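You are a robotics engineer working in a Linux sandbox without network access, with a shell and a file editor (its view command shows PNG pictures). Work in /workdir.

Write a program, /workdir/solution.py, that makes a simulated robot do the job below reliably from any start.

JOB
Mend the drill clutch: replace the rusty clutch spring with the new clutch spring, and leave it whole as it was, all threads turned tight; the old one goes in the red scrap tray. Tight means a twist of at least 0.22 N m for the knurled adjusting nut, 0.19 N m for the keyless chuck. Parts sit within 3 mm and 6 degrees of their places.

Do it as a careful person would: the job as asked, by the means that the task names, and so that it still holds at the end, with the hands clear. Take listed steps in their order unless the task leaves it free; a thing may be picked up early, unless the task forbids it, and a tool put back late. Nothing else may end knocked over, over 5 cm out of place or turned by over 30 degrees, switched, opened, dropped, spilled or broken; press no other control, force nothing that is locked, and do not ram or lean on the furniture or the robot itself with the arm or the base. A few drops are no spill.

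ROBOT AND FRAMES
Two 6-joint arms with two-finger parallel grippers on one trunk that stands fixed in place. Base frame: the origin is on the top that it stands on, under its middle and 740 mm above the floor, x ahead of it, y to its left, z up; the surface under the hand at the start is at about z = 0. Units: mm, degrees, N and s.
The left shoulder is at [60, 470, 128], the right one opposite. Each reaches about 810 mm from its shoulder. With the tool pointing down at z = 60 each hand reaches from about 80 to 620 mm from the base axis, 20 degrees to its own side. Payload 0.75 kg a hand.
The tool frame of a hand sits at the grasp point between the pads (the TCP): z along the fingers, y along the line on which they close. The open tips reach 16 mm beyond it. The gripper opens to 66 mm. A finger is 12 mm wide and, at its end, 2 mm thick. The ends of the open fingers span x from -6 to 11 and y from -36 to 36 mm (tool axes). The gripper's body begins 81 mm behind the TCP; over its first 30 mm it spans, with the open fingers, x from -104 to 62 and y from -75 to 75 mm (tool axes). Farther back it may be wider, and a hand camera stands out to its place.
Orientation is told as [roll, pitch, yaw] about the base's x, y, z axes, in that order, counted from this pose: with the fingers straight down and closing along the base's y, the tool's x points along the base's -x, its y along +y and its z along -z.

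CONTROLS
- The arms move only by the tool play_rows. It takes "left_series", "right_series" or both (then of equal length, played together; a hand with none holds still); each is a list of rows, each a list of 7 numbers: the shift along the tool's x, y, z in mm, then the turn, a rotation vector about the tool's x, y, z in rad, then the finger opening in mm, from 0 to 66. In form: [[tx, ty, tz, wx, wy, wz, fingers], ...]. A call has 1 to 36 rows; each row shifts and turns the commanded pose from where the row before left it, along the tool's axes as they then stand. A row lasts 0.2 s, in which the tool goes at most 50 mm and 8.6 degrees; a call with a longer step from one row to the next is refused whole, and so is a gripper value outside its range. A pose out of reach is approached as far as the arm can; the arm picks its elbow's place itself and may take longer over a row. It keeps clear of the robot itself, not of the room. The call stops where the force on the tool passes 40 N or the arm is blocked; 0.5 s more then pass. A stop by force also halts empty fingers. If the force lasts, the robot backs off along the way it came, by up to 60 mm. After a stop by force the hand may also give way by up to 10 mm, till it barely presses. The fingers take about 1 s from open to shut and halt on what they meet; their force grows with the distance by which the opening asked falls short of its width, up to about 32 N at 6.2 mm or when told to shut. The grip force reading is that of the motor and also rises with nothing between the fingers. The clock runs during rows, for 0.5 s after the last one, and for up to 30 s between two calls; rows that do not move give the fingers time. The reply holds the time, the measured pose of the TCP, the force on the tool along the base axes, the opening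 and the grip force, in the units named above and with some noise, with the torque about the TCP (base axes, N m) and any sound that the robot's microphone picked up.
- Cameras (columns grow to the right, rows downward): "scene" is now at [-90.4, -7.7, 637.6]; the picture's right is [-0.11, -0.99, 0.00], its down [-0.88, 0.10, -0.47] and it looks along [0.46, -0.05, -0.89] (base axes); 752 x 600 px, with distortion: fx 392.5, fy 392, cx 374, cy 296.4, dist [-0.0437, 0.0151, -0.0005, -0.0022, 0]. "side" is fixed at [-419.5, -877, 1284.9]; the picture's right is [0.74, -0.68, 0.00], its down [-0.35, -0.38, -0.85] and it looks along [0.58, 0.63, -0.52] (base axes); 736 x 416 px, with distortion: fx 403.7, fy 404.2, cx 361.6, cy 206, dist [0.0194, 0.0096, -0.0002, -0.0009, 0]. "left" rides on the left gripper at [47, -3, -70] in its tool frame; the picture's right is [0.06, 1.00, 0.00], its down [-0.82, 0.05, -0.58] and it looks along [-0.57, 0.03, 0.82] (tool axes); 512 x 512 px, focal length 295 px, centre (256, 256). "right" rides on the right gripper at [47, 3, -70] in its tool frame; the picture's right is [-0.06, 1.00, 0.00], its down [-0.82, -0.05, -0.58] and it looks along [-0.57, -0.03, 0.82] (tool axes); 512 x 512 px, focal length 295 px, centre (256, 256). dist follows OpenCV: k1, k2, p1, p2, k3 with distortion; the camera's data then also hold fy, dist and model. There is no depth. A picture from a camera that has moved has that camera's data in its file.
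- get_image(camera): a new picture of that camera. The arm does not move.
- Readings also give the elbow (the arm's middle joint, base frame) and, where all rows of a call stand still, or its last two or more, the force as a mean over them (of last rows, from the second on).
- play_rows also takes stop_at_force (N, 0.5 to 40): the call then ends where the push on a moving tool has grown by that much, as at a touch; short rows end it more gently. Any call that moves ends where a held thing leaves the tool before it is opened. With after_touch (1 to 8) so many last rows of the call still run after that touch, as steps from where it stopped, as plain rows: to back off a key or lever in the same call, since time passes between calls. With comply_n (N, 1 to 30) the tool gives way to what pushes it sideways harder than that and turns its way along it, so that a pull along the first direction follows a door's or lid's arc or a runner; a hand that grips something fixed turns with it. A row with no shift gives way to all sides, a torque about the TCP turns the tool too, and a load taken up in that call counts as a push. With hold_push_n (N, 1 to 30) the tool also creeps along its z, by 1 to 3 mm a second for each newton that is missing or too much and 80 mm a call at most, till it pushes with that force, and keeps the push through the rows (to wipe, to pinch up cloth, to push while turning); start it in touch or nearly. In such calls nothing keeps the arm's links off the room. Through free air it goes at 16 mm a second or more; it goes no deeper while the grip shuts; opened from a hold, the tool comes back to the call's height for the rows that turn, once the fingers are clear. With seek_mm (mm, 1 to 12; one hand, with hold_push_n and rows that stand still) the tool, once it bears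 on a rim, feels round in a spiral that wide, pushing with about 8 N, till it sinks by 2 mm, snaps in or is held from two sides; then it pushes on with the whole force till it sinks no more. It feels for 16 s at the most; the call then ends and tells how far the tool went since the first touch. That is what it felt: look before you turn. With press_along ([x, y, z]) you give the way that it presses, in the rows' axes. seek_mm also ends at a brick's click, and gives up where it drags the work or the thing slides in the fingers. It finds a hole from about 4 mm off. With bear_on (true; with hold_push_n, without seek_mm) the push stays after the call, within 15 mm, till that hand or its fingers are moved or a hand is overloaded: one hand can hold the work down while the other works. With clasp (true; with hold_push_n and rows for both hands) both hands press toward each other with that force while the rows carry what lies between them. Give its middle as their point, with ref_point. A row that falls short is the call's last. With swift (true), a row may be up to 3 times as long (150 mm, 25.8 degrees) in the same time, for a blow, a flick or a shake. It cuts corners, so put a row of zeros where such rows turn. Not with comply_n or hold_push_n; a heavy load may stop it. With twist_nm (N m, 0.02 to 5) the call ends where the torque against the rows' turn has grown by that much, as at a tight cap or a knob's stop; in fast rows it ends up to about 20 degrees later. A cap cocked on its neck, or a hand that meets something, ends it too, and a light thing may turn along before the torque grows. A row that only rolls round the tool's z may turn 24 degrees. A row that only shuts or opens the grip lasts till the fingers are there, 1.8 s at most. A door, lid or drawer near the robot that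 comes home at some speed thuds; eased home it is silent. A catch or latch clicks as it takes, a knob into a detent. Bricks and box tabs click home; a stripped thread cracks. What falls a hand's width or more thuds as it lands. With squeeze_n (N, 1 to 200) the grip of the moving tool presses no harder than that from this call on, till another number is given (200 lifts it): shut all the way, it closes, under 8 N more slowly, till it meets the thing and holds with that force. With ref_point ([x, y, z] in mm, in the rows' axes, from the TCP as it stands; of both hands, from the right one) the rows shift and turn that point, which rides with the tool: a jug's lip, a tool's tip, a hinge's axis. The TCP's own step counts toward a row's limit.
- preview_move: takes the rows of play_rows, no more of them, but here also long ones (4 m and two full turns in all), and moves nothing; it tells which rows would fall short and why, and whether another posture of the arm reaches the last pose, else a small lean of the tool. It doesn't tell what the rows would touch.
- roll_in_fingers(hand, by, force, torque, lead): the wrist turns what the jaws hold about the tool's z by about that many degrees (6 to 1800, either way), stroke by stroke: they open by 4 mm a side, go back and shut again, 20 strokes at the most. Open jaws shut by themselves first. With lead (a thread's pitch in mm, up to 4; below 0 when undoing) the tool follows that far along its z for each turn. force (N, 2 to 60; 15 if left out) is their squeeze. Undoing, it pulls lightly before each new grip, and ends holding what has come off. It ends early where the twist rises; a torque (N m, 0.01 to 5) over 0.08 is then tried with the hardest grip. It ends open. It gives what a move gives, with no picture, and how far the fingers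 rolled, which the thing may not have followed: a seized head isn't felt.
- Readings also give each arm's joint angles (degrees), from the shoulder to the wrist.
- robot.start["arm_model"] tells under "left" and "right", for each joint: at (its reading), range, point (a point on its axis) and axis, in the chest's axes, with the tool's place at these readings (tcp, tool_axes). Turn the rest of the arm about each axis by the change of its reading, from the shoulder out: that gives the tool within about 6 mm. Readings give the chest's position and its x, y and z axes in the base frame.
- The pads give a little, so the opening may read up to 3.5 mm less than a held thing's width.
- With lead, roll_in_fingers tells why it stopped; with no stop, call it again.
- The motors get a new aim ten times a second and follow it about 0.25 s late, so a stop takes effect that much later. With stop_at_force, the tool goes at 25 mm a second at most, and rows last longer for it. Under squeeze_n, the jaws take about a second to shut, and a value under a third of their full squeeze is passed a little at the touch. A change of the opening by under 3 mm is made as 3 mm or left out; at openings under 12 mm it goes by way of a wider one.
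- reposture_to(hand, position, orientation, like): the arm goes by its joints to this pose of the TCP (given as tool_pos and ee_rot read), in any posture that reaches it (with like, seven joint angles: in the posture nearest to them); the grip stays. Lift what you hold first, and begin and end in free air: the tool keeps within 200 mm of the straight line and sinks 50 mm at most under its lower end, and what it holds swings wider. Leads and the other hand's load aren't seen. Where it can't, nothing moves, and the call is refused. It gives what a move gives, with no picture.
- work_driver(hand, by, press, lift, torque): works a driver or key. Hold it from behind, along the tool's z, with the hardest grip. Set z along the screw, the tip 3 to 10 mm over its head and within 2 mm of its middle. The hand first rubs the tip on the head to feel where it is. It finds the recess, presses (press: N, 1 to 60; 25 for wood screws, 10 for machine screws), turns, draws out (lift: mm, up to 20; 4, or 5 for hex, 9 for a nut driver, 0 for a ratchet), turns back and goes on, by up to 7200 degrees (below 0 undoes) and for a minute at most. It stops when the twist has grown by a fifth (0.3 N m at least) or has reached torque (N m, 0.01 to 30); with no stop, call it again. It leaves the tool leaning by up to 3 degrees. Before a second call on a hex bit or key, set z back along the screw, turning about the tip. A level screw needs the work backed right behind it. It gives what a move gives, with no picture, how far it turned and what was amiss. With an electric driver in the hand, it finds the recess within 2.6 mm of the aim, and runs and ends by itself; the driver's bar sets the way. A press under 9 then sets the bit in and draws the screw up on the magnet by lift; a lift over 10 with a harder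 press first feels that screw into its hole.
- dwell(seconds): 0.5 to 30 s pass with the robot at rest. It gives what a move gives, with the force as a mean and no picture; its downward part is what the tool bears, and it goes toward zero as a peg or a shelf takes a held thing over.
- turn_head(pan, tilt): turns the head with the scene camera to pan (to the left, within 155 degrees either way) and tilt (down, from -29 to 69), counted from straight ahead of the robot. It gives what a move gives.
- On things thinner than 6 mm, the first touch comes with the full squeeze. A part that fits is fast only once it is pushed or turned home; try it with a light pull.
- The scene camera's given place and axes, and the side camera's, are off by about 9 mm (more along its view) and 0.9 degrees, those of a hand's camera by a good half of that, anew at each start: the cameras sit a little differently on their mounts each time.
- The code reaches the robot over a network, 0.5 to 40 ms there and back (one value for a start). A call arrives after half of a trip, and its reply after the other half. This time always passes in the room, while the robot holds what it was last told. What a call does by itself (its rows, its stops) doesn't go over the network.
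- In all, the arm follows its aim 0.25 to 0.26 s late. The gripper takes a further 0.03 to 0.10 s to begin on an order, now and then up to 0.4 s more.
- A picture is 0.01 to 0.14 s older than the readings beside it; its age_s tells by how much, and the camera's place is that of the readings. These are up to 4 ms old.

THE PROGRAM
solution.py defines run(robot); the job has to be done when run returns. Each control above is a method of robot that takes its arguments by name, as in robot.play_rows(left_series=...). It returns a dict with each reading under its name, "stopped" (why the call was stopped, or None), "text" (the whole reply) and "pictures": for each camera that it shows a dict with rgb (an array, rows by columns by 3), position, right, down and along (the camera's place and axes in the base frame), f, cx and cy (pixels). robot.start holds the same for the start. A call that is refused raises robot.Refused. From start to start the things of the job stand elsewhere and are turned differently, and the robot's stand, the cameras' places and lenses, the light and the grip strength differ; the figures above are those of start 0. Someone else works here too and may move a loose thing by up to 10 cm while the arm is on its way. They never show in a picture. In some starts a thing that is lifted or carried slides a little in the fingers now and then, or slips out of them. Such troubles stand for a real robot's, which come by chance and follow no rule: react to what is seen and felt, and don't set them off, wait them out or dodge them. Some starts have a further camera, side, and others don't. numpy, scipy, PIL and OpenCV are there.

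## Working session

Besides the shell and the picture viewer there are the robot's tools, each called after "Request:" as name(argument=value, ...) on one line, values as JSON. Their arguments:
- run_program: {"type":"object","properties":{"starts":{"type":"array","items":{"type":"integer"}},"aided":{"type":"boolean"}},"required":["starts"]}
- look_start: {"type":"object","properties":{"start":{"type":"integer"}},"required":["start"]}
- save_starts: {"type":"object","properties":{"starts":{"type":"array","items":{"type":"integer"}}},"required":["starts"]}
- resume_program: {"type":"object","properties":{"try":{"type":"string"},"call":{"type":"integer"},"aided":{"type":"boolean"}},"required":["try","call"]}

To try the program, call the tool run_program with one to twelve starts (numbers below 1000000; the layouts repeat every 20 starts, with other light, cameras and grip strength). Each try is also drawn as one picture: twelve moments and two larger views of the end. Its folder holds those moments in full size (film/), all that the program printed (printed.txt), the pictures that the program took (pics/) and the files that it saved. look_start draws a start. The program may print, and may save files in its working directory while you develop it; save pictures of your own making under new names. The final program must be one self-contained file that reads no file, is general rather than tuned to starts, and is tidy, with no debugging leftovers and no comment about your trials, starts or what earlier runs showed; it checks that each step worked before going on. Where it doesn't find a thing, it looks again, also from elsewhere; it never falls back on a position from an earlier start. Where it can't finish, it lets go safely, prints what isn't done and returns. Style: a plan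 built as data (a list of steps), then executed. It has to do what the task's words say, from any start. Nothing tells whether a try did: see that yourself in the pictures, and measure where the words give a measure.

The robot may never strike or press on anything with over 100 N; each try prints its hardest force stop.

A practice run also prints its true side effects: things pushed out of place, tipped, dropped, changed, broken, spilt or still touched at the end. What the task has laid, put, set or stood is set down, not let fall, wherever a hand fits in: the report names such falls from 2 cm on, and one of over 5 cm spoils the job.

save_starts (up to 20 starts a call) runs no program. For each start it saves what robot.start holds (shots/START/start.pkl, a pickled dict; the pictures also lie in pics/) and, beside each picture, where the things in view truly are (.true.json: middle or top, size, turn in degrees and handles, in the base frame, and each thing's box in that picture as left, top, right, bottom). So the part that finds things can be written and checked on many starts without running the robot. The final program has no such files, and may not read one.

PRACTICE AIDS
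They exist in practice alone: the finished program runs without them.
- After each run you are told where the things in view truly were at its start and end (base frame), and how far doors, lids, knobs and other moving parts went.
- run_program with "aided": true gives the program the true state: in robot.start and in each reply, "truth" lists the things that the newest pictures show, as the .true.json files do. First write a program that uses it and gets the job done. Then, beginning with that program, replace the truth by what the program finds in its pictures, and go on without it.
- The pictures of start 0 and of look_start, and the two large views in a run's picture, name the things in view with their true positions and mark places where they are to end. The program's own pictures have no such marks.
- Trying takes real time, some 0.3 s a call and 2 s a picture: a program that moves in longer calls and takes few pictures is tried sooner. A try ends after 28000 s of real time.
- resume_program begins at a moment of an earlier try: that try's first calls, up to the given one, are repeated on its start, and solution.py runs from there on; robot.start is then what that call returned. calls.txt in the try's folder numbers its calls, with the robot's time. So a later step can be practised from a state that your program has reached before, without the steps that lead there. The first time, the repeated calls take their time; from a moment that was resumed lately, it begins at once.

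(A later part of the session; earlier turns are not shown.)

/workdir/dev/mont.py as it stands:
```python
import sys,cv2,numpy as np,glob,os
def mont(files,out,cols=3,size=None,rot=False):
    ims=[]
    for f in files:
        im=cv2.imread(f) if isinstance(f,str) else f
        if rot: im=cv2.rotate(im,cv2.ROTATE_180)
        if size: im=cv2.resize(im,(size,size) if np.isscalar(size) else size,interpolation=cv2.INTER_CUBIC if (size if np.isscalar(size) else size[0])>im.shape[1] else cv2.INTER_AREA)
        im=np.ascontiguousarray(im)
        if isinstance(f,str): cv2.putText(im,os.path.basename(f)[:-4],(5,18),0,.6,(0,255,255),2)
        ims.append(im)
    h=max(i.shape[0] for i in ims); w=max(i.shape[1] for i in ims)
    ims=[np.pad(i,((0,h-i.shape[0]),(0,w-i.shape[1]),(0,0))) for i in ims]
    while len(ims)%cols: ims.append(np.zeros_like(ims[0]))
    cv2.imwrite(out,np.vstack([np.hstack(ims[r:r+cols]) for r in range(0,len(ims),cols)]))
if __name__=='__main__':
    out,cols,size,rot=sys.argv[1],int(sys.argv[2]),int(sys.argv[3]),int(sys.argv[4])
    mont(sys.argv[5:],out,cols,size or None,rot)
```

View /workdir/pics/a.png

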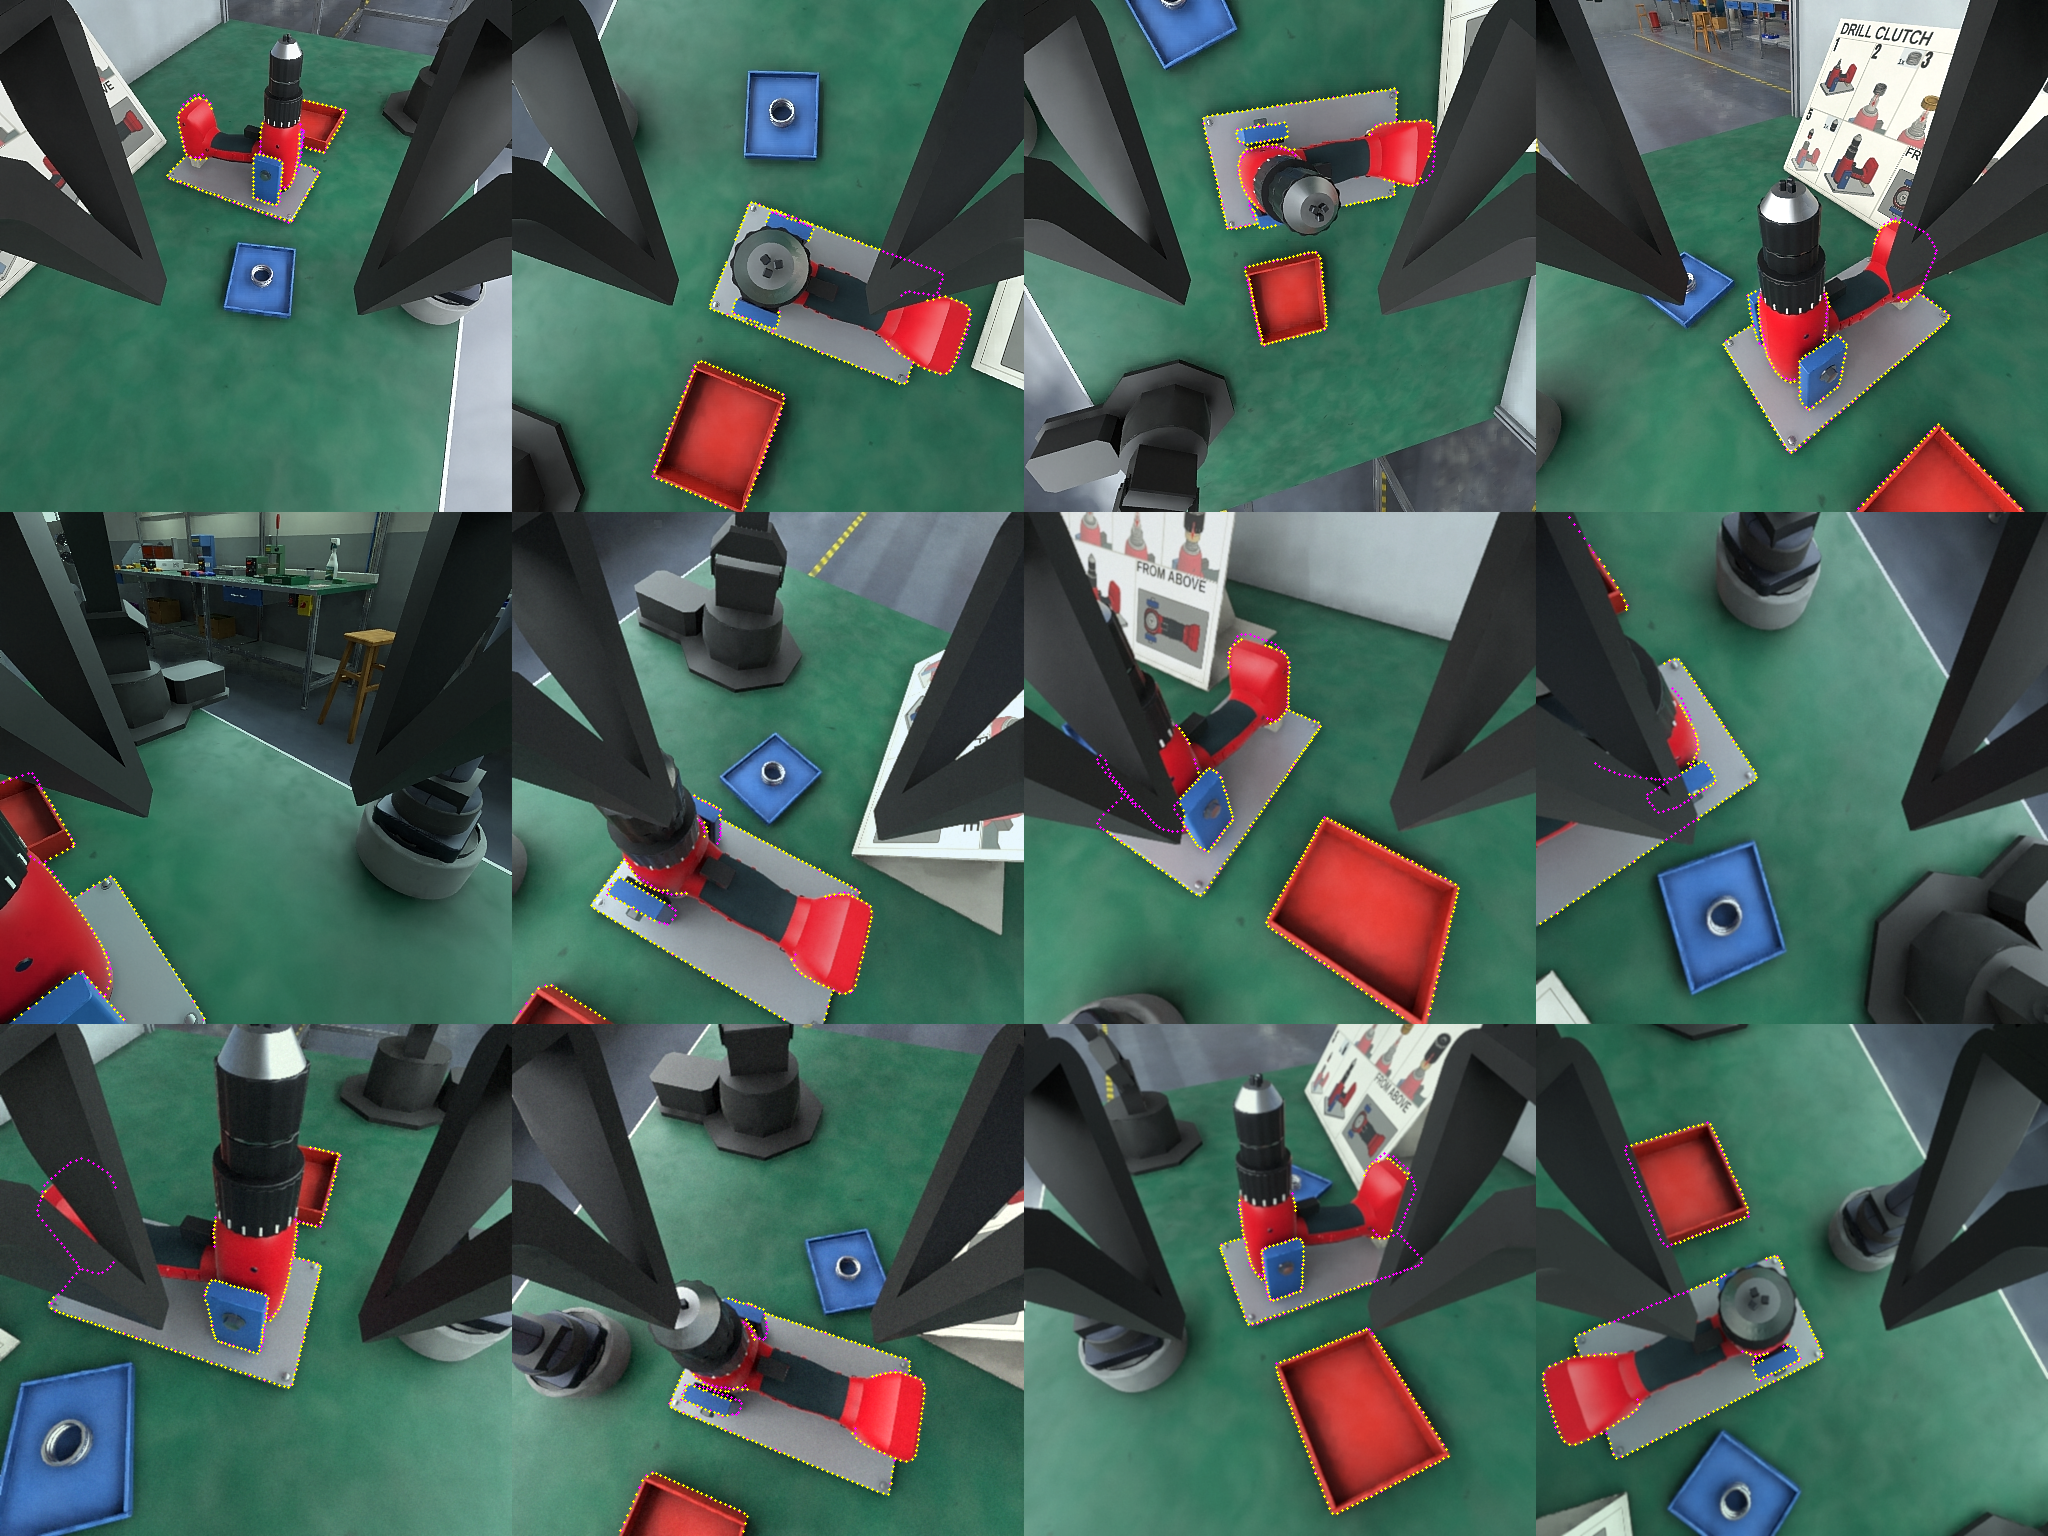

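```bash
cd /workdir; ls; ls dev runs; cat dev/vis1.py dev/kin.py dev/data.py
```

```text
dev
pics
runs
shots
solution.py
start0
dev:
P.pkl
an1.py
an2.py
an3.py
an4.py
ba.py
base0.py
base1.py
data.py
kin.py
lay.py
mont.py
vis0.py
vis1.py

runs:
002_start0
003_start0
004_start0
005_start0
006_start0
007_start0
008_start0
009_start0
010_start0
011_start0
012_start0
013_start0
014_start0
015_start0
016_start0
017_start0
018_start0
019_start1
019_start13
019_start19
019_start2
019_start6
019_start7
import numpy as np, cv2
from scipy.spatial import ConvexHull
from scipy.spatial.transform import Rotation as Rot

def pose(R=np.eye(3), p=(0,0,0)):
    T=np.eye(4); T[:3,:3]=R; T[:3,3]=p; return T
def inv(T): return pose(T[:3,:3].T,-T[:3,:3].T@T[:3,3])
def apply(T,X): return np.asarray(X,float)@T[:3,:3].T+T[:3,3]
def rotv(v): return Rot.from_rotvec(v).as_matrix()
def twist(x): return pose(rotv(x[3:]),x[:3])
def untwist(T): return np.r_[T[:3,3],Rot.from_matrix(T[:3,:3]).as_rotvec()]
def ramp(x,a,b): return np.clip((x-a)/(b-a),0,1)

class Picture:
    def __init__(s,d):
        rgb=np.asarray(d['rgb']).astype(np.float32)
        r,g,b=rgb[::3,::3].reshape(-1,3).T
        mat=(g>1.5*r)&(g>1.08*b)&(g>45)
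        if mat.sum()>500: rgb*=np.float32([54,110,88])/np.median(np.c_[r,g,b][mat],0)
        s.rgb=rgb
        s.f,s.c=d['f'],np.array([d['cx'],d['cy']])-.5
        s.told=pose(Rot.from_matrix(np.array([d['right'],d['down'],d['along']]).T).as_matrix(),d['position'])
        r,g,b=cv2.split(cv2.GaussianBlur(rgb,(0,0),0.7))
        a=(g-r)/(g+r+12); bb=(b-g)/(b+g+12); v=(r+g+b)/3
        s.a,s.b,s.v=a,bb,v
        c={}
        c['green']=ramp(a,.13,.2)*ramp(bb,.02,-.03)
        c['blue']=ramp(bb,.09,.16)*ramp(a,.05,.12)
        c['red']=ramp(a,-.28,-.38)
        c['plain']=ramp(np.abs(a),.2,.13)*ramp(np.abs(bb),.16,.1)
        c['grey']=c['plain']*ramp(v,60,80)
        for k in list(c): c['not '+k]=1-c[k]
        s.cls=c
        s.size=np.array(rgb.shape[1::-1])
    def project(s,X): return s.c+s.f*X[...,:2]/np.maximum(X[...,2:],1e-3)
    def sample(s,im,uv):
        return cv2.remap(im,uv[...,0].astype(np.float32),uv[...,1].astype(np.float32),cv2.INTER_LINEAR,borderMode=cv2.BORDER_REPLICATE)
    def within(s,uv): return (uv>3).all(-1)&(uv<s.size-4).all(-1)

class Solid:
    def __init__(s,V,inside=None,outside=None):
        s.V,s.inside,s.outside=np.asarray(V,float),inside,outside
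        s.faces=np.unique(ConvexHull(s.V,qhull_options='QJ').equations.round(3),axis=0) if np.ptp(s.V,axis=0).min()>0 else None
    def hides(s,eye,X,grow=0):
        if s.faces is None: return np.zeros(len(X),bool)
        gap=s.faces[:,:3]@eye+s.faces[:,3]-grow
        rate=(X-eye)@s.faces[:,:3].T
        t=-gap/np.where(np.abs(rate)<1e-9,1e-9,rate)
        near=np.where(rate<0,t,0).max(1); far=np.where(rate>=0,t,np.inf).min(1)
        return (near<far)&(near<.985)

def outline(V,eye,gap):
    D=V-eye; D/=np.linalg.norm(D,axis=1)[:,None]
    w=D.mean(0); w/=np.linalg.norm(w)
    u=np.cross(w,[0.31,0.52,0.79]); u/=np.linalg.norm(u)
    P=np.c_[D@u,D@np.cross(w,u)]/np.maximum(D@w,.02)[:,None]
    h=cv2.convexHull((P*1000).astype(np.float32),returnPoints=False).ravel()
    i,j=h,np.roll(h,-1)
    L=np.linalg.norm(D[i]-D[j],axis=1); cum=np.r_[0,np.cumsum(L)]
    t=np.arange(gap/2,cum[-1],gap); k=np.searchsorted(cum,t)-1
    return i[k],j[k],(t-cum[k])/L[k]

def edges(pic,T,S,reach,others=(),gap=4):
    """T: object->camera."""
    V=S.V; eye=inv(T)[:3,3]
    i,j,t=outline(V,eye,gap/pic.f)
    X=V[i]+(V[j]-V[i])*t[:,None]
    C=apply(T,X); uv=pic.project(C)
    d=pic.project(apply(T,X+1e-3*(V[j]-V[i])))-uv
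    n=np.c_[d[:,1],-d[:,0]]/(np.linalg.norm(d,axis=1)[:,None]+1e-12)
    ok=(C[:,2]>10)&pic.within(uv)
    for O in others:
        if O is not S: ok&=~O.hides(eye,X,1)
    i,j,t,X,uv,n=[a[ok] for a in (i,j,t,X,uv,n)]
    if not len(X): return None
    s=np.arange(-reach-4,reach+5)
    P=uv[:,None]+n[:,None]*s[None,:,None]
    A=pic.sample(pic.cls[S.inside],P); B=pic.sample(pic.cls[S.outside],P)
    m=len(s)
    sc=(A[:,0:m-8]+A[:,1:m-7]+A[:,2:m-6])*(B[:,6:m-2]+B[:,7:m-1]+B[:,8:m])/9
    col=pic.sample(pic.rgb,P)
    step=np.linalg.norm(col[:,5:m-3]-col[:,3:m-5],axis=2)
    step=step/(step.max(1,keepdims=True)+1e-6)
    val=(sc>.6)*(sc+.5*step)*(1-.3*np.abs(s[4:-4])/reach)
    k=val.argmax(1); good=val.max(1)>0
    e=uv+n*s[4:-4][k][:,None]
    for _ in range(2):
        q=np.arange(-3.5,3.6,.5)
        col=pic.sample(pic.rgb,e[:,None]+n[:,None]*q[None,:,None])
        ci,co=col[:,:3].mean(1),col[:,-3:].mean(1); dd=co-ci
        y=np.clip(np.einsum('nkc,nc->nk',col-ci[:,None],dd)/(np.sum(dd*dd,1)+1e-6)[:,None],0,1)
        e=e+n*((.5-y[:,2:-2]).sum(1)*.5)[:,None]
    good&=pic.within(e)
    return dict(i=i[good],j=j[good],t=t[good],X=X[good],e=e[good],n=n[good],all=uv)

def rbox(x0,x1,y0,y1,z0,z1,r=0,ch=0):
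    out=[]
    for z,ins in ((z0,0),(z1-ch,0),(z1,ch)):
        for cx,cy,a0 in ((x1-r,y1-r,0),(x0+r,y1-r,90),(x0+r,y0+r,180),(x1-r,y0+r,270)):
            for a in np.radians(a0+np.array([0,30,60,90])):
                out.append([cx+(r-ins)*np.cos(a),cy+(r-ins)*np.sin(a),z])
    return np.array(out)
def lathe(*prof,n=36):
    a=np.arange(n)*2*np.pi/n
    return np.vstack([np.c_[r*np.cos(a),r*np.sin(a),np.full(n,z)] for r,z in prof])

def jac(pic,C,n):
    g=np.c_[n,-np.sum(n*C[:,:2],1)/C[:,2]]*pic.f/C[:,2:]
    return g,-np.c_[g,np.cross(C,g)]
def fit(pic,T0,solids,sig,reaches=(24,16,10,6,4,3),Ts=None):
    """camera pose in the object's frame; prior about T0 with sigmas sig (camera axes)"""
    T=T0.copy() if Ts is None else Ts.copy()
    W=np.diag(1/np.asarray(sig)**2)
    for reach in reaches:
        E=[edges(pic,inv(T),S,reach,solids) if S.inside else None for S in solids]
        Es=[e for e in E if e]
        if not Es: return None
        X,e,n=[np.vstack([q[k] for q in Es]) for k in 'Xen']
        for it in range(5):
            C=apply(inv(T),X); r=np.sum((pic.project(C)-e)*n,1)
            g,J=jac(pic,C,n)
            sc=max(.5,reach/(2+it))
            w=1/(1+(r/sc)**2)**2/(1.0+(reach/4)**2)
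            H=J.T@(J*w[:,None])
            T=T@twist(-np.linalg.solve(H+W,J.T@(w*r)+W@untwist(inv(T0)@T)))
    return T,H,r,E
def draw(pic,E,k=2):
    im=cv2.resize(np.clip(pic.rgb[:,:,::-1],0,255).astype(np.uint8),None,fx=k,fy=k,interpolation=cv2.INTER_CUBIC)
    for e in E:
        if not e: continue
        for p in e['all']: cv2.circle(im,tuple(np.round((p+.5)*k-.5).astype(int)),1,(255,0,255),-1)
        for p in e['e']: cv2.circle(im,tuple(np.round((p+.5)*k-.5).astype(int)),1,(0,255,255),-1)
    return cv2.rotate(im,cv2.ROTATE_180)
import numpy as np,pickle
from scipy.spatial.transform import Rotation as Rot
R0=np.diag([-1.,1,-1])
def rpy2R(rpy): return Rot.from_euler('xyz',rpy,degrees=True).as_matrix()@R0
def R2rpy(R): return Rot.from_matrix(R@R0).as_euler('xyz',degrees=True)
IDX=[0,1,3,4,5,6]
class Chain:
    def __init__(s,start,h):
        m=start['arm_model'][h]; c=np.array([0,0,128.])
        s.at=np.array(m['at'])[IDX]; s.pt=np.array(m['point'])[IDX]+c
        s.ax=np.array(m['axis'])[IDX]; s.ax/=np.linalg.norm(s.ax,axis=1)[:,None]
        s.tcp=np.array(m['tcp'])+c; s.R=Rot.from_matrix(np.array(m['tool_axes']).T).as_matrix()
    def fk(s,q):
        R=np.eye(3); t=np.zeros(3); ax=[];pt=[]
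        for i in range(6):
            ax.append(R@s.ax[i]); pt.append(R@s.pt[i]+t)
            Ri=Rot.from_rotvec(s.ax[i]*np.radians(q[i]-s.at[i])).as_matrix()
            t=t+R@(s.pt[i]-Ri@s.pt[i]); R=R@Ri
        p=R@s.tcp+t; ax=np.array(ax); pt=np.array(pt)
        J=np.vstack([np.cross(ax,p-pt).T,ax.T])
        return p,R@s.R,J
    def ik(s,p,R,q):
        q=np.array(q,float)
        for _ in range(50):
            p1,R1,J=s.fk(q)
            e=np.r_[p-p1,200*Rot.from_matrix(R@R1.T).as_rotvec()]
            J=J.copy(); J[3:]*=200
            d=np.linalg.solve(J.T@J+1*np.eye(6),J.T@e)
            q+=np.degrees(np.clip(d,-.2,.2))
            if np.abs(d).max()<1e-6: break
        return q
import pickle,glob,numpy as np,os
from lay import truth
def load(run,cams=('left','right')):
    out=[]; last=None
    for ent in pickle.load(open('/workdir/runs/'+run+'/log.pkl','rb')):
        name,k,o=ent[:3]
        if 'left_tool_pos' in o: last={a:b for a,b in o.items() if a!='pictures'}
        if name=='get_image' and k['camera'] in cams and last: out.append(dict(h=k['camera'],d=o['pictures'][k['camera']],o=last,run=run,truth=o.get('truth')))
    return out
def startof(run): return int(run.split('start')[1])
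def drill(run): return np.array([*truth(startof(run)%20)['keyless chuck']['centre'][:2],0.])
```

```bash
cd /workdir; cat dev/ba.py dev/base1.py; cat solution.py | head -120
```

```text
from vis1 import *
from data import *
from mont import mont
import sys,time
np.set_printoptions(precision=2,suppress=True,linewidth=200)
P=dict(px0=-55,px1=205,pw=72,pt=10,pr=4,cx=22,cc=0,cyi=36,cyo=50,cz=90,cr=2.5,th=25,tx=55,ty=65,
  b0=24,b1=28,b2=30,b3=30.5,b4=29.5,b5=27.5,b6=25,bz=132,fx0=150,fx1=190,fw=32,fz0=30,fz1=125,fr=10,fc=8,fs=0)
def shapes(p):
    foot=rbox(p['fx0'],p['fx1'],-p['fw'],p['fw'],p['fz0'],p['fz1'],p['fr'],p['fc'])
    foot[:,0]+=p['fs']*(foot[:,2]-80)/50
    return [(rbox(p['px0'],p['px1'],-p['pw'],p['pw'],0,p['pt'],p['pr'],1),'grey','green'),
     (rbox(p['cc']-p['cx'],p['cc']+p['cx'],p['cyi'],p['cyo'],p['pt'],p['cz'],p['cr'],1),'blue','not blue'),
     (rbox(p['cc']-p['cx'],p['cc']+p['cx'],-p['cyo'],-p['cyi'],p['pt'],p['cz'],p['cr'],1),'blue','not blue'),
     (rbox(10-p['tx'],10+p['tx'],-200-p['ty'],-200+p['ty'],0,p['th'],.5,0),'red','green'),
     (lathe((p['b0'],22),(p['b1'],40),(p['b2'],60),(p['b3'],85),(p['b4'],110),(p['b5'],125),(p['b6'],p['bz'])),'red','not red'),
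     (foot,'red','not red'),
     (lathe((26.5,134),(26.5,173),(21,219),(12,230),(5,237)),None,None),
     (rbox(20,160,-19,19,45,100,3,3),None,None)]
if os.path.exists('P.pkl'): P.update(pickle.load(open('P.pkl','rb')))
def solids(p): return [Solid(*s) for s in shapes(p)]
SIG=[10,10,10,.06,.06,.06]
def track(pic,T0,S,Ts=None):
    best=None
    for a in ([None] if Ts is not None else [(0,0),(.06,0),(-.06,0),(0,.06),(0,-.06)]):
        o=fit(pic,T0,S,SIG,reaches=(8,5,3),Ts=Ts) if a is None else fit(pic,T0,S,SIG,Ts=T0@twist([0,0,0,*a,0]))
        if o is None: continue
        n=np.sum(np.abs(o[2])<1)
        if best is None or n>best[0]: best=(n,o)
    return best
if __name__=='__main__':
    runs=sys.argv[2:]
    D=[x for r in runs for i,x in enumerate(load(r)) if not(r.startswith('019') and i%27 in(1,2,3,4,5))]
    print(len(D))
    names=list(P)
    for rnd in range(int(sys.argv[1])):
        S=solids(P); obs=[]; t0=time.time()
        for x in D:
            if x.get('bad'): continue
            pic=Picture(x['d']); T0=inv(pose(p=drill(x['run'])))@pic.told
            b=track(pic,T0,S,x.get('T'))
            if b is None or b[0]<80: x['bad']=1; continue
            x['T']=b[1][0]; x['T0']=T0; x['n']=b[0]
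            pic.rgb=pic.cls=pic.a=pic.b=pic.v=None
            obs.append((x,pic,b[1][3]))
        for it in range(6):
            V=[s[0] for s in shapes(P)]
            dV=[[s[0]-v for s,v in zip(shapes({**P,k:P[k]+1}),V)] for k in names]
            dV=[np.array([d[m] for d in dV]) for m in range(len(V))]
            A=np.eye(len(names))*.05; bb=np.zeros(len(names)); back=[]; R=[]
            for x,pic,E in obs:
                Js=[];Jp=[];r=[]
                Ti=inv(x['T'])
                for m,e in enumerate(E):
                    if not e or not len(e['t']): continue
                    t=e['t'][:,None]
                    C=apply(Ti,V[m][e['i']]*(1-t)+V[m][e['j']]*t)
                    r.append(np.sum((pic.project(C)-e['e'])*e['n'],1)); g,J=jac(pic,C,e['n']); Jp.append(J)
                    Js.append(np.einsum('knc,nc->nk',dV[m][:,e['i']]*(1-t)+dV[m][:,e['j']]*t,g@Ti[:3,:3]))
                    R.append(np.c_[np.full(len(t),m),r[-1]])
                r=np.concatenate(r);Js=np.vstack(Js);Jp=np.vstack(Jp)
                w=1/(1+(r/(1.5 if it<3 else .7))**2)**2
                W=np.diag(1/np.square(SIG))*.1
                Hp=np.linalg.inv(Jp.T@(Jp*w[:,None])+W); B=Js.T@(Jp*w[:,None]); gp=Jp.T@(w*r)+W@untwist(inv(x['T0'])@x['T'])
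                A+=Js.T@(Js*w[:,None])-B@Hp@B.T; bb+=Js.T@(w*r)-B@Hp@gp; back.append((Hp,B,gp))
            ds=-np.linalg.solve(A,bb)
            for k,dk in zip(names,ds): P[k]+=dk
            for (x,_,_),(Hp,B,gp) in zip(obs,back): x['T']=x['T']@twist(-Hp@(gp+B.T@ds))
        R=np.vstack(R)
        print(rnd,len(obs),round(time.time()-t0),{k:round(float(v),1) for k,v in P.items()})
        print([(m,int(np.sum(R[:,0]==m)),round(float(np.median(np.abs(R[R[:,0]==m,1]))),2)) for m in range(6)],flush=True)
    pickle.dump(P,open('P.pkl','wb'))
    S=solids(P); ims=[]
    for x,_,_ in obs[::max(1,len(obs)//12)][:12]:
        pic=Picture(x['d']); ims.append(draw(pic,track(pic,x['T0'],S,x['T'])[1][3],1))
    mont(ims,'../pics/a.png',4)
import numpy as np, cv2, pickle, time
from scipy.spatial.transform import Rotation as Rot
R0=np.diag([-1.,1,-1])
def rpy2R(rpy): return Rot.from_euler('xyz',rpy,degrees=True).as_matrix()@R0
def R2rpy(R): return Rot.from_matrix(R@R0).as_euler('xyz',degrees=True)
class Dev:
    def __init__(s,robot):
        s.r=robot; s.last=robot.start; s.log=[]; s.n=0
        s.w={h:robot.start[h+'_width'] for h in('left','right')}
        s.cmd={h:s.pose(h) for h in('left','right')}
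    def sync(s,h): s.cmd[h]=s.pose(h)
    def pose(s,h): return np.array(s.last[h+'_tool_pos'],float), rpy2R(s.last[h+'_ee_rot'])
    def call(s,name,**k):
        try: o=getattr(s.r,name)(**k)
        except s.r.Refused as e:
            print('REFUSED',name,e); return None
        if 'left_tool_pos' in o: s.last=o
        s.n+=1
        s.log.append((name,k,{a:b for a,b in o.items()},dict(s.cmd)))
        return o
    def extra(s,o):
        return [l for l in o['text'].split('\n') if not any(l.startswith(k) for k in('left_','right_','chest','clock','head','left joints','right joints'))]
    def show(s,h,tag=''):
        o=s.last
        print(s.n,tag,'t',o['clock'],h[0],'p',o[h+'_tool_pos'],'r',o[h+'_ee_rot'],'F',o[h+'_force'],'T',o[h+'_torque'],'w',o[h+'_width'],o[h+'_grip_force'],'q',o[h+'_joint angles'],o['stopped'],s.extra(o))
    def rows(s,h,p,R,w=None,step=30,dstep=6):
        p0,R0_=s.cmd[h]
        if w is not None: s.w[h]=w
        rv=Rot.from_matrix(R0_.T@R).as_rotvec()
        n=int(max(1,np.ceil(np.linalg.norm(p-p0)/step),np.ceil(np.degrees(np.linalg.norm(rv))/dstep)))
        out=[]
        for i in range(n):
            Ri=R0_@Rot.from_rotvec(rv*i/n).as_matrix()
            out.append([*map(float,Ri.T@(p-p0)/n),*map(float,rv/n),float(s.w[h])])
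        s.cmd[h]=(p,R)
        return out
    def go(s,h,p,rpy,w=None,step=30,dstep=6,tag='',wait=0,**k):
        R=rpy2R(rpy) if np.ndim(rpy)==1 else rpy
        rows=s.rows(h,np.array(p,float),R,w,step,dstep)+[[0,0,0,0,0,0,float(s.w[h])]]*wait
        for i in range(0,len(rows),36):
            o=s.call('play_rows',**{h+'_series':rows[i:i+36]},**k)
        s.show(h,tag+' go %s %s'%(np.round(p,1),np.round(R2rpy(R),1)))
        return o
    def rel(s,h,dp,w=None,**k):
        return s.go(h,s.cmd[h][0]+np.array(dp,float),s.cmd[h][1],w,**k)
    def grip(s,h,w,**k):
        s.w[h]=w
        o=s.call('play_rows',**{h+'_series':[[0,0,0,0,0,0,w]]},**k); s.show(h,'grip %s'%w); return o
    def roll(s,h,**k):
        o=s.call('roll_in_fingers',hand=h,**k); s.show(h,'roll %s'%k); return o
    def pic(s,c,tr=()):
        o=s.call('get_image',camera=c)
        for t in o.get('truth',[]):
            if any(k in t['name'] for k in tr): print('   truth',t)
        return o['pictures'][c]
    def save(s):
        pickle.dump(s.log,open('log.pkl','wb'))
def spin(d,h,deg,dz=0,step=20,**k):
    """deg>0 clockwise from above (about tool z); dz along tool z"""
    n=int(np.ceil(abs(deg)/step))
    rows=[[0,0,dz/n,0,0,float(np.radians(deg/n)),float(d.w[h])]]*n
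    p,R=d.cmd[h]
    d.cmd[h]=(p+R[:,2]*dz,R@Rot.from_rotvec([0,0,np.radians(deg)]).as_matrix())
    o=d.call('play_rows',**{h+'_series':rows},**k); d.show(h,'spin %s'%deg); return o
def goto(d,h,p,rpy,n=3,tol=1.0,**k):
    p=np.array(p,float); R=rpy2R(rpy)
    d.go(h,p+getattr(d,'off',0),R,**k)
    for i in range(n):
        e=p-d.pose(h)[0]
        if np.abs(e).max()<tol: break
        d.rel(h,0.7*e)
def repo(d,h,p,rpy,**k):
    o=d.call('reposture_to',hand=h,position=[float(x) for x in p],orientation=[float(x) for x in rpy],**k)
    d.cmd[h]=(np.array(p,float),rpy2R(rpy)); d.show(h,'repo %s %s'%(p,rpy)); return o
import numpy as np, cv2, pickle, time
from scipy.spatial.transform import Rotation as Rot
R0=np.diag([-1.,1,-1])
def rpy2R(rpy): return Rot.from_euler('xyz',rpy,degrees=True).as_matrix()@R0
def R2rpy(R): return Rot.from_matrix(R@R0).as_euler('xyz',degrees=True)
class Dev:
    def __init__(s,robot):
        s.r=robot; s.last=robot.start; s.log=[]; s.n=0
        s.w={h:robot.start[h+'_width'] for h in('left','right')}
        s.cmd={h:s.pose(h) for h in('left','right')}
    def sync(s,h): s.cmd[h]=s.pose(h)
    def pose(s,h): return np.array(s.last[h+'_tool_pos'],float), rpy2R(s.last[h+'_ee_rot'])
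    def call(s,name,**k):
        try: o=getattr(s.r,name)(**k)
        except s.r.Refused as e:
            print('REFUSED',name,e); return None
        if 'left_tool_pos' in o: s.last=o
        s.n+=1
        s.log.append((name,k,{a:b for a,b in o.items()},dict(s.cmd)))
        return o
    def extra(s,o):
        return [l for l in o['text'].split('\n') if not any(l.startswith(k) for k in('left_','right_','chest','clock','head','left joints','right joints'))]
    def show(s,h,tag=''):
        o=s.last
        print(s.n,tag,'t',o['clock'],h[0],'p',o[h+'_tool_pos'],'r',o[h+'_ee_rot'],'F',o[h+'_force'],'T',o[h+'_torque'],'w',o[h+'_width'],o[h+'_grip_force'],'q',o[h+'_joint angles'],o['stopped'],s.extra(o))
    def rows(s,h,p,R,w=None,step=30,dstep=6):
        p0,R0_=s.cmd[h]
        if w is not None: s.w[h]=w
        rv=Rot.from_matrix(R0_.T@R).as_rotvec()
        n=int(max(1,np.ceil(np.linalg.norm(p-p0)/step),np.ceil(np.degrees(np.linalg.norm(rv))/dstep)))
        out=[]
        for i in range(n):
            Ri=R0_@Rot.from_rotvec(rv*i/n).as_matrix()
            out.append([*map(float,Ri.T@(p-p0)/n),*map(float,rv/n),float(s.w[h])])
        s.cmd[h]=(p,R)
        return out
    def go(s,h,p,rpy,w=None,step=30,dstep=6,tag='',wait=0,**k):
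        R=rpy2R(rpy) if np.ndim(rpy)==1 else rpy
        rows=s.rows(h,np.array(p,float),R,w,step,dstep)+[[0,0,0,0,0,0,float(s.w[h])]]*wait
        for i in range(0,len(rows),36):
            o=s.call('play_rows',**{h+'_series':rows[i:i+36]},**k)
        s.show(h,tag+' go %s %s'%(np.round(p,1),np.round(R2rpy(R),1)))
        return o
    def rel(s,h,dp,w=None,**k):
        return s.go(h,s.cmd[h][0]+np.array(dp,float),s.cmd[h][1],w,**k)
    def grip(s,h,w,**k):
        s.w[h]=w
        o=s.call('play_rows',**{h+'_series':[[0,0,0,0,0,0,w]]},**k); s.show(h,'grip %s'%w); return o
    def roll(s,h,**k):
        o=s.call('roll_in_fingers',hand=h,**k); s.show(h,'roll %s'%k); return o
    def pic(s,c,tr=()):
        o=s.call('get_image',camera=c)
        for t in o.get('truth',[]):
            if any(k in t['name'] for k in tr): print('   truth',t)
        return o['pictures'][c]
    def save(s):
        pickle.dump(s.log,open('log.pkl','wb'))
def spin(d,h,deg,dz=0,step=20,**k):
    """deg>0 clockwise from above (about tool z); dz along tool z"""
    n=int(np.ceil(abs(deg)/step))
    rows=[[0,0,dz/n,0,0,float(np.radians(deg/n)),float(d.w[h])]]*n
    p,R=d.cmd[h]
    d.cmd[h]=(p+R[:,2]*dz,R@Rot.from_rotvec([0,0,np.radians(deg)]).as_matrix())
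    o=d.call('play_rows',**{h+'_series':rows},**k); d.show(h,'spin %s'%deg); return o
def goto(d,h,p,rpy,n=3,tol=1.0,**k):
    p=np.array(p,float); R=rpy2R(rpy)
    d.go(h,p+getattr(d,'off',0),R,**k)
    for i in range(n):
        e=p-d.pose(h)[0]
        if np.abs(e).max()<tol: break
        d.rel(h,0.7*e)
def repo(d,h,p,rpy,**k):
    o=d.call('reposture_to',hand=h,position=[float(x) for x in p],orientation=[float(x) for x in rpy],**k)
    d.cmd[h]=(np.array(p,float),rpy2R(rpy)); d.show(h,'repo %s %s'%(p,rpy)); return o
IDX=[0,1,3,4,5,6]
class Chain:
    def __init__(s,start,h):
        m=start['arm_model'][h]; c=np.array([0,0,128.])
        s.at=np.array(m['at'])[IDX]; s.pt=np.array(m['point'])[IDX]+c
        s.ax=np.array(m['axis'])[IDX]; s.ax/=np.linalg.norm(s.ax,axis=1)[:,None]
        s.tcp=np.array(m['tcp'])+c; s.R=Rot.from_matrix(np.array(m['tool_axes']).T).as_matrix()
    def fk(s,q):
        R=np.eye(3); t=np.zeros(3); ax=[];pt=[]
        for i in range(6):
            ax.append(R@s.ax[i]); pt.append(R@s.pt[i]+t)
            Ri=Rot.from_rotvec(s.ax[i]*np.radians(q[i]-s.at[i])).as_matrix()
            t=t+R@(s.pt[i]-Ri@s.pt[i]); R=R@Ri
        p=R@s.tcp+t; ax=np.array(ax); pt=np.array(pt)
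        J=np.vstack([np.cross(ax,p-pt).T,ax.T])
        return p,R@s.R,J
    def ik(s,p,R,q):
        q=np.array(q,float)
        for _ in range(50):
            p1,R1,J=s.fk(q)
            e=np.r_[p-p1,200*Rot.from_matrix(R@R1.T).as_rotvec()]
            J=J.copy(); J[3:]*=200
            d=np.linalg.solve(J.T@J+1*np.eye(6),J.T@e)
            q+=np.degrees(np.clip(d,-.2,.2))
            if np.abs(d).max()<1e-6: break
        return q
def run(robot):
    d=Dev(robot)
    T={t['name']:t for t in robot.start['truth']}
    if 'keyless chuck' in T: D=np.array(T['keyless chuck']['centre'][:2])
    elif 'clutch collar' in T: D=np.array(T['clutch collar']['centre'][:2])
    else: D=np.array(T['red scrap tray']['top'][:2])+[-10,200]
    print('D',D)
    rng=np.random.default_rng(1)
    for h,sg in(('left',1),('right',-1)):
        S=np.array([60,470*sg]); u=(D-S); r=np.linalg.norm(u); u=u/r; v=np.array([-u[1],u[0]])*sg
        ch=Chain(robot.start,h)
        def at(b,l,z,pitch,dyaw,pic=True,**k):
            b=min(b,r-200)
            P=D-b*u+l*v
            a=np.degrees(np.arctan2(*(P-S)[::-1]))
            R=Rot.from_euler('z',a,degrees=True).as_matrix()@rpy2R([0,pitch,0])@Rot.from_euler('z',-dyaw,degrees=True).as_matrix()
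            d.go(h,[*P,z],R,wait=1,step=35,dstep=8,**k)
            if pic: d.pic(h)
        P=S+250*u
        repo(d,h,[*P,300],[0,0,np.degrees(np.arctan2(u[1],u[0]))]); d.pic(h)
```

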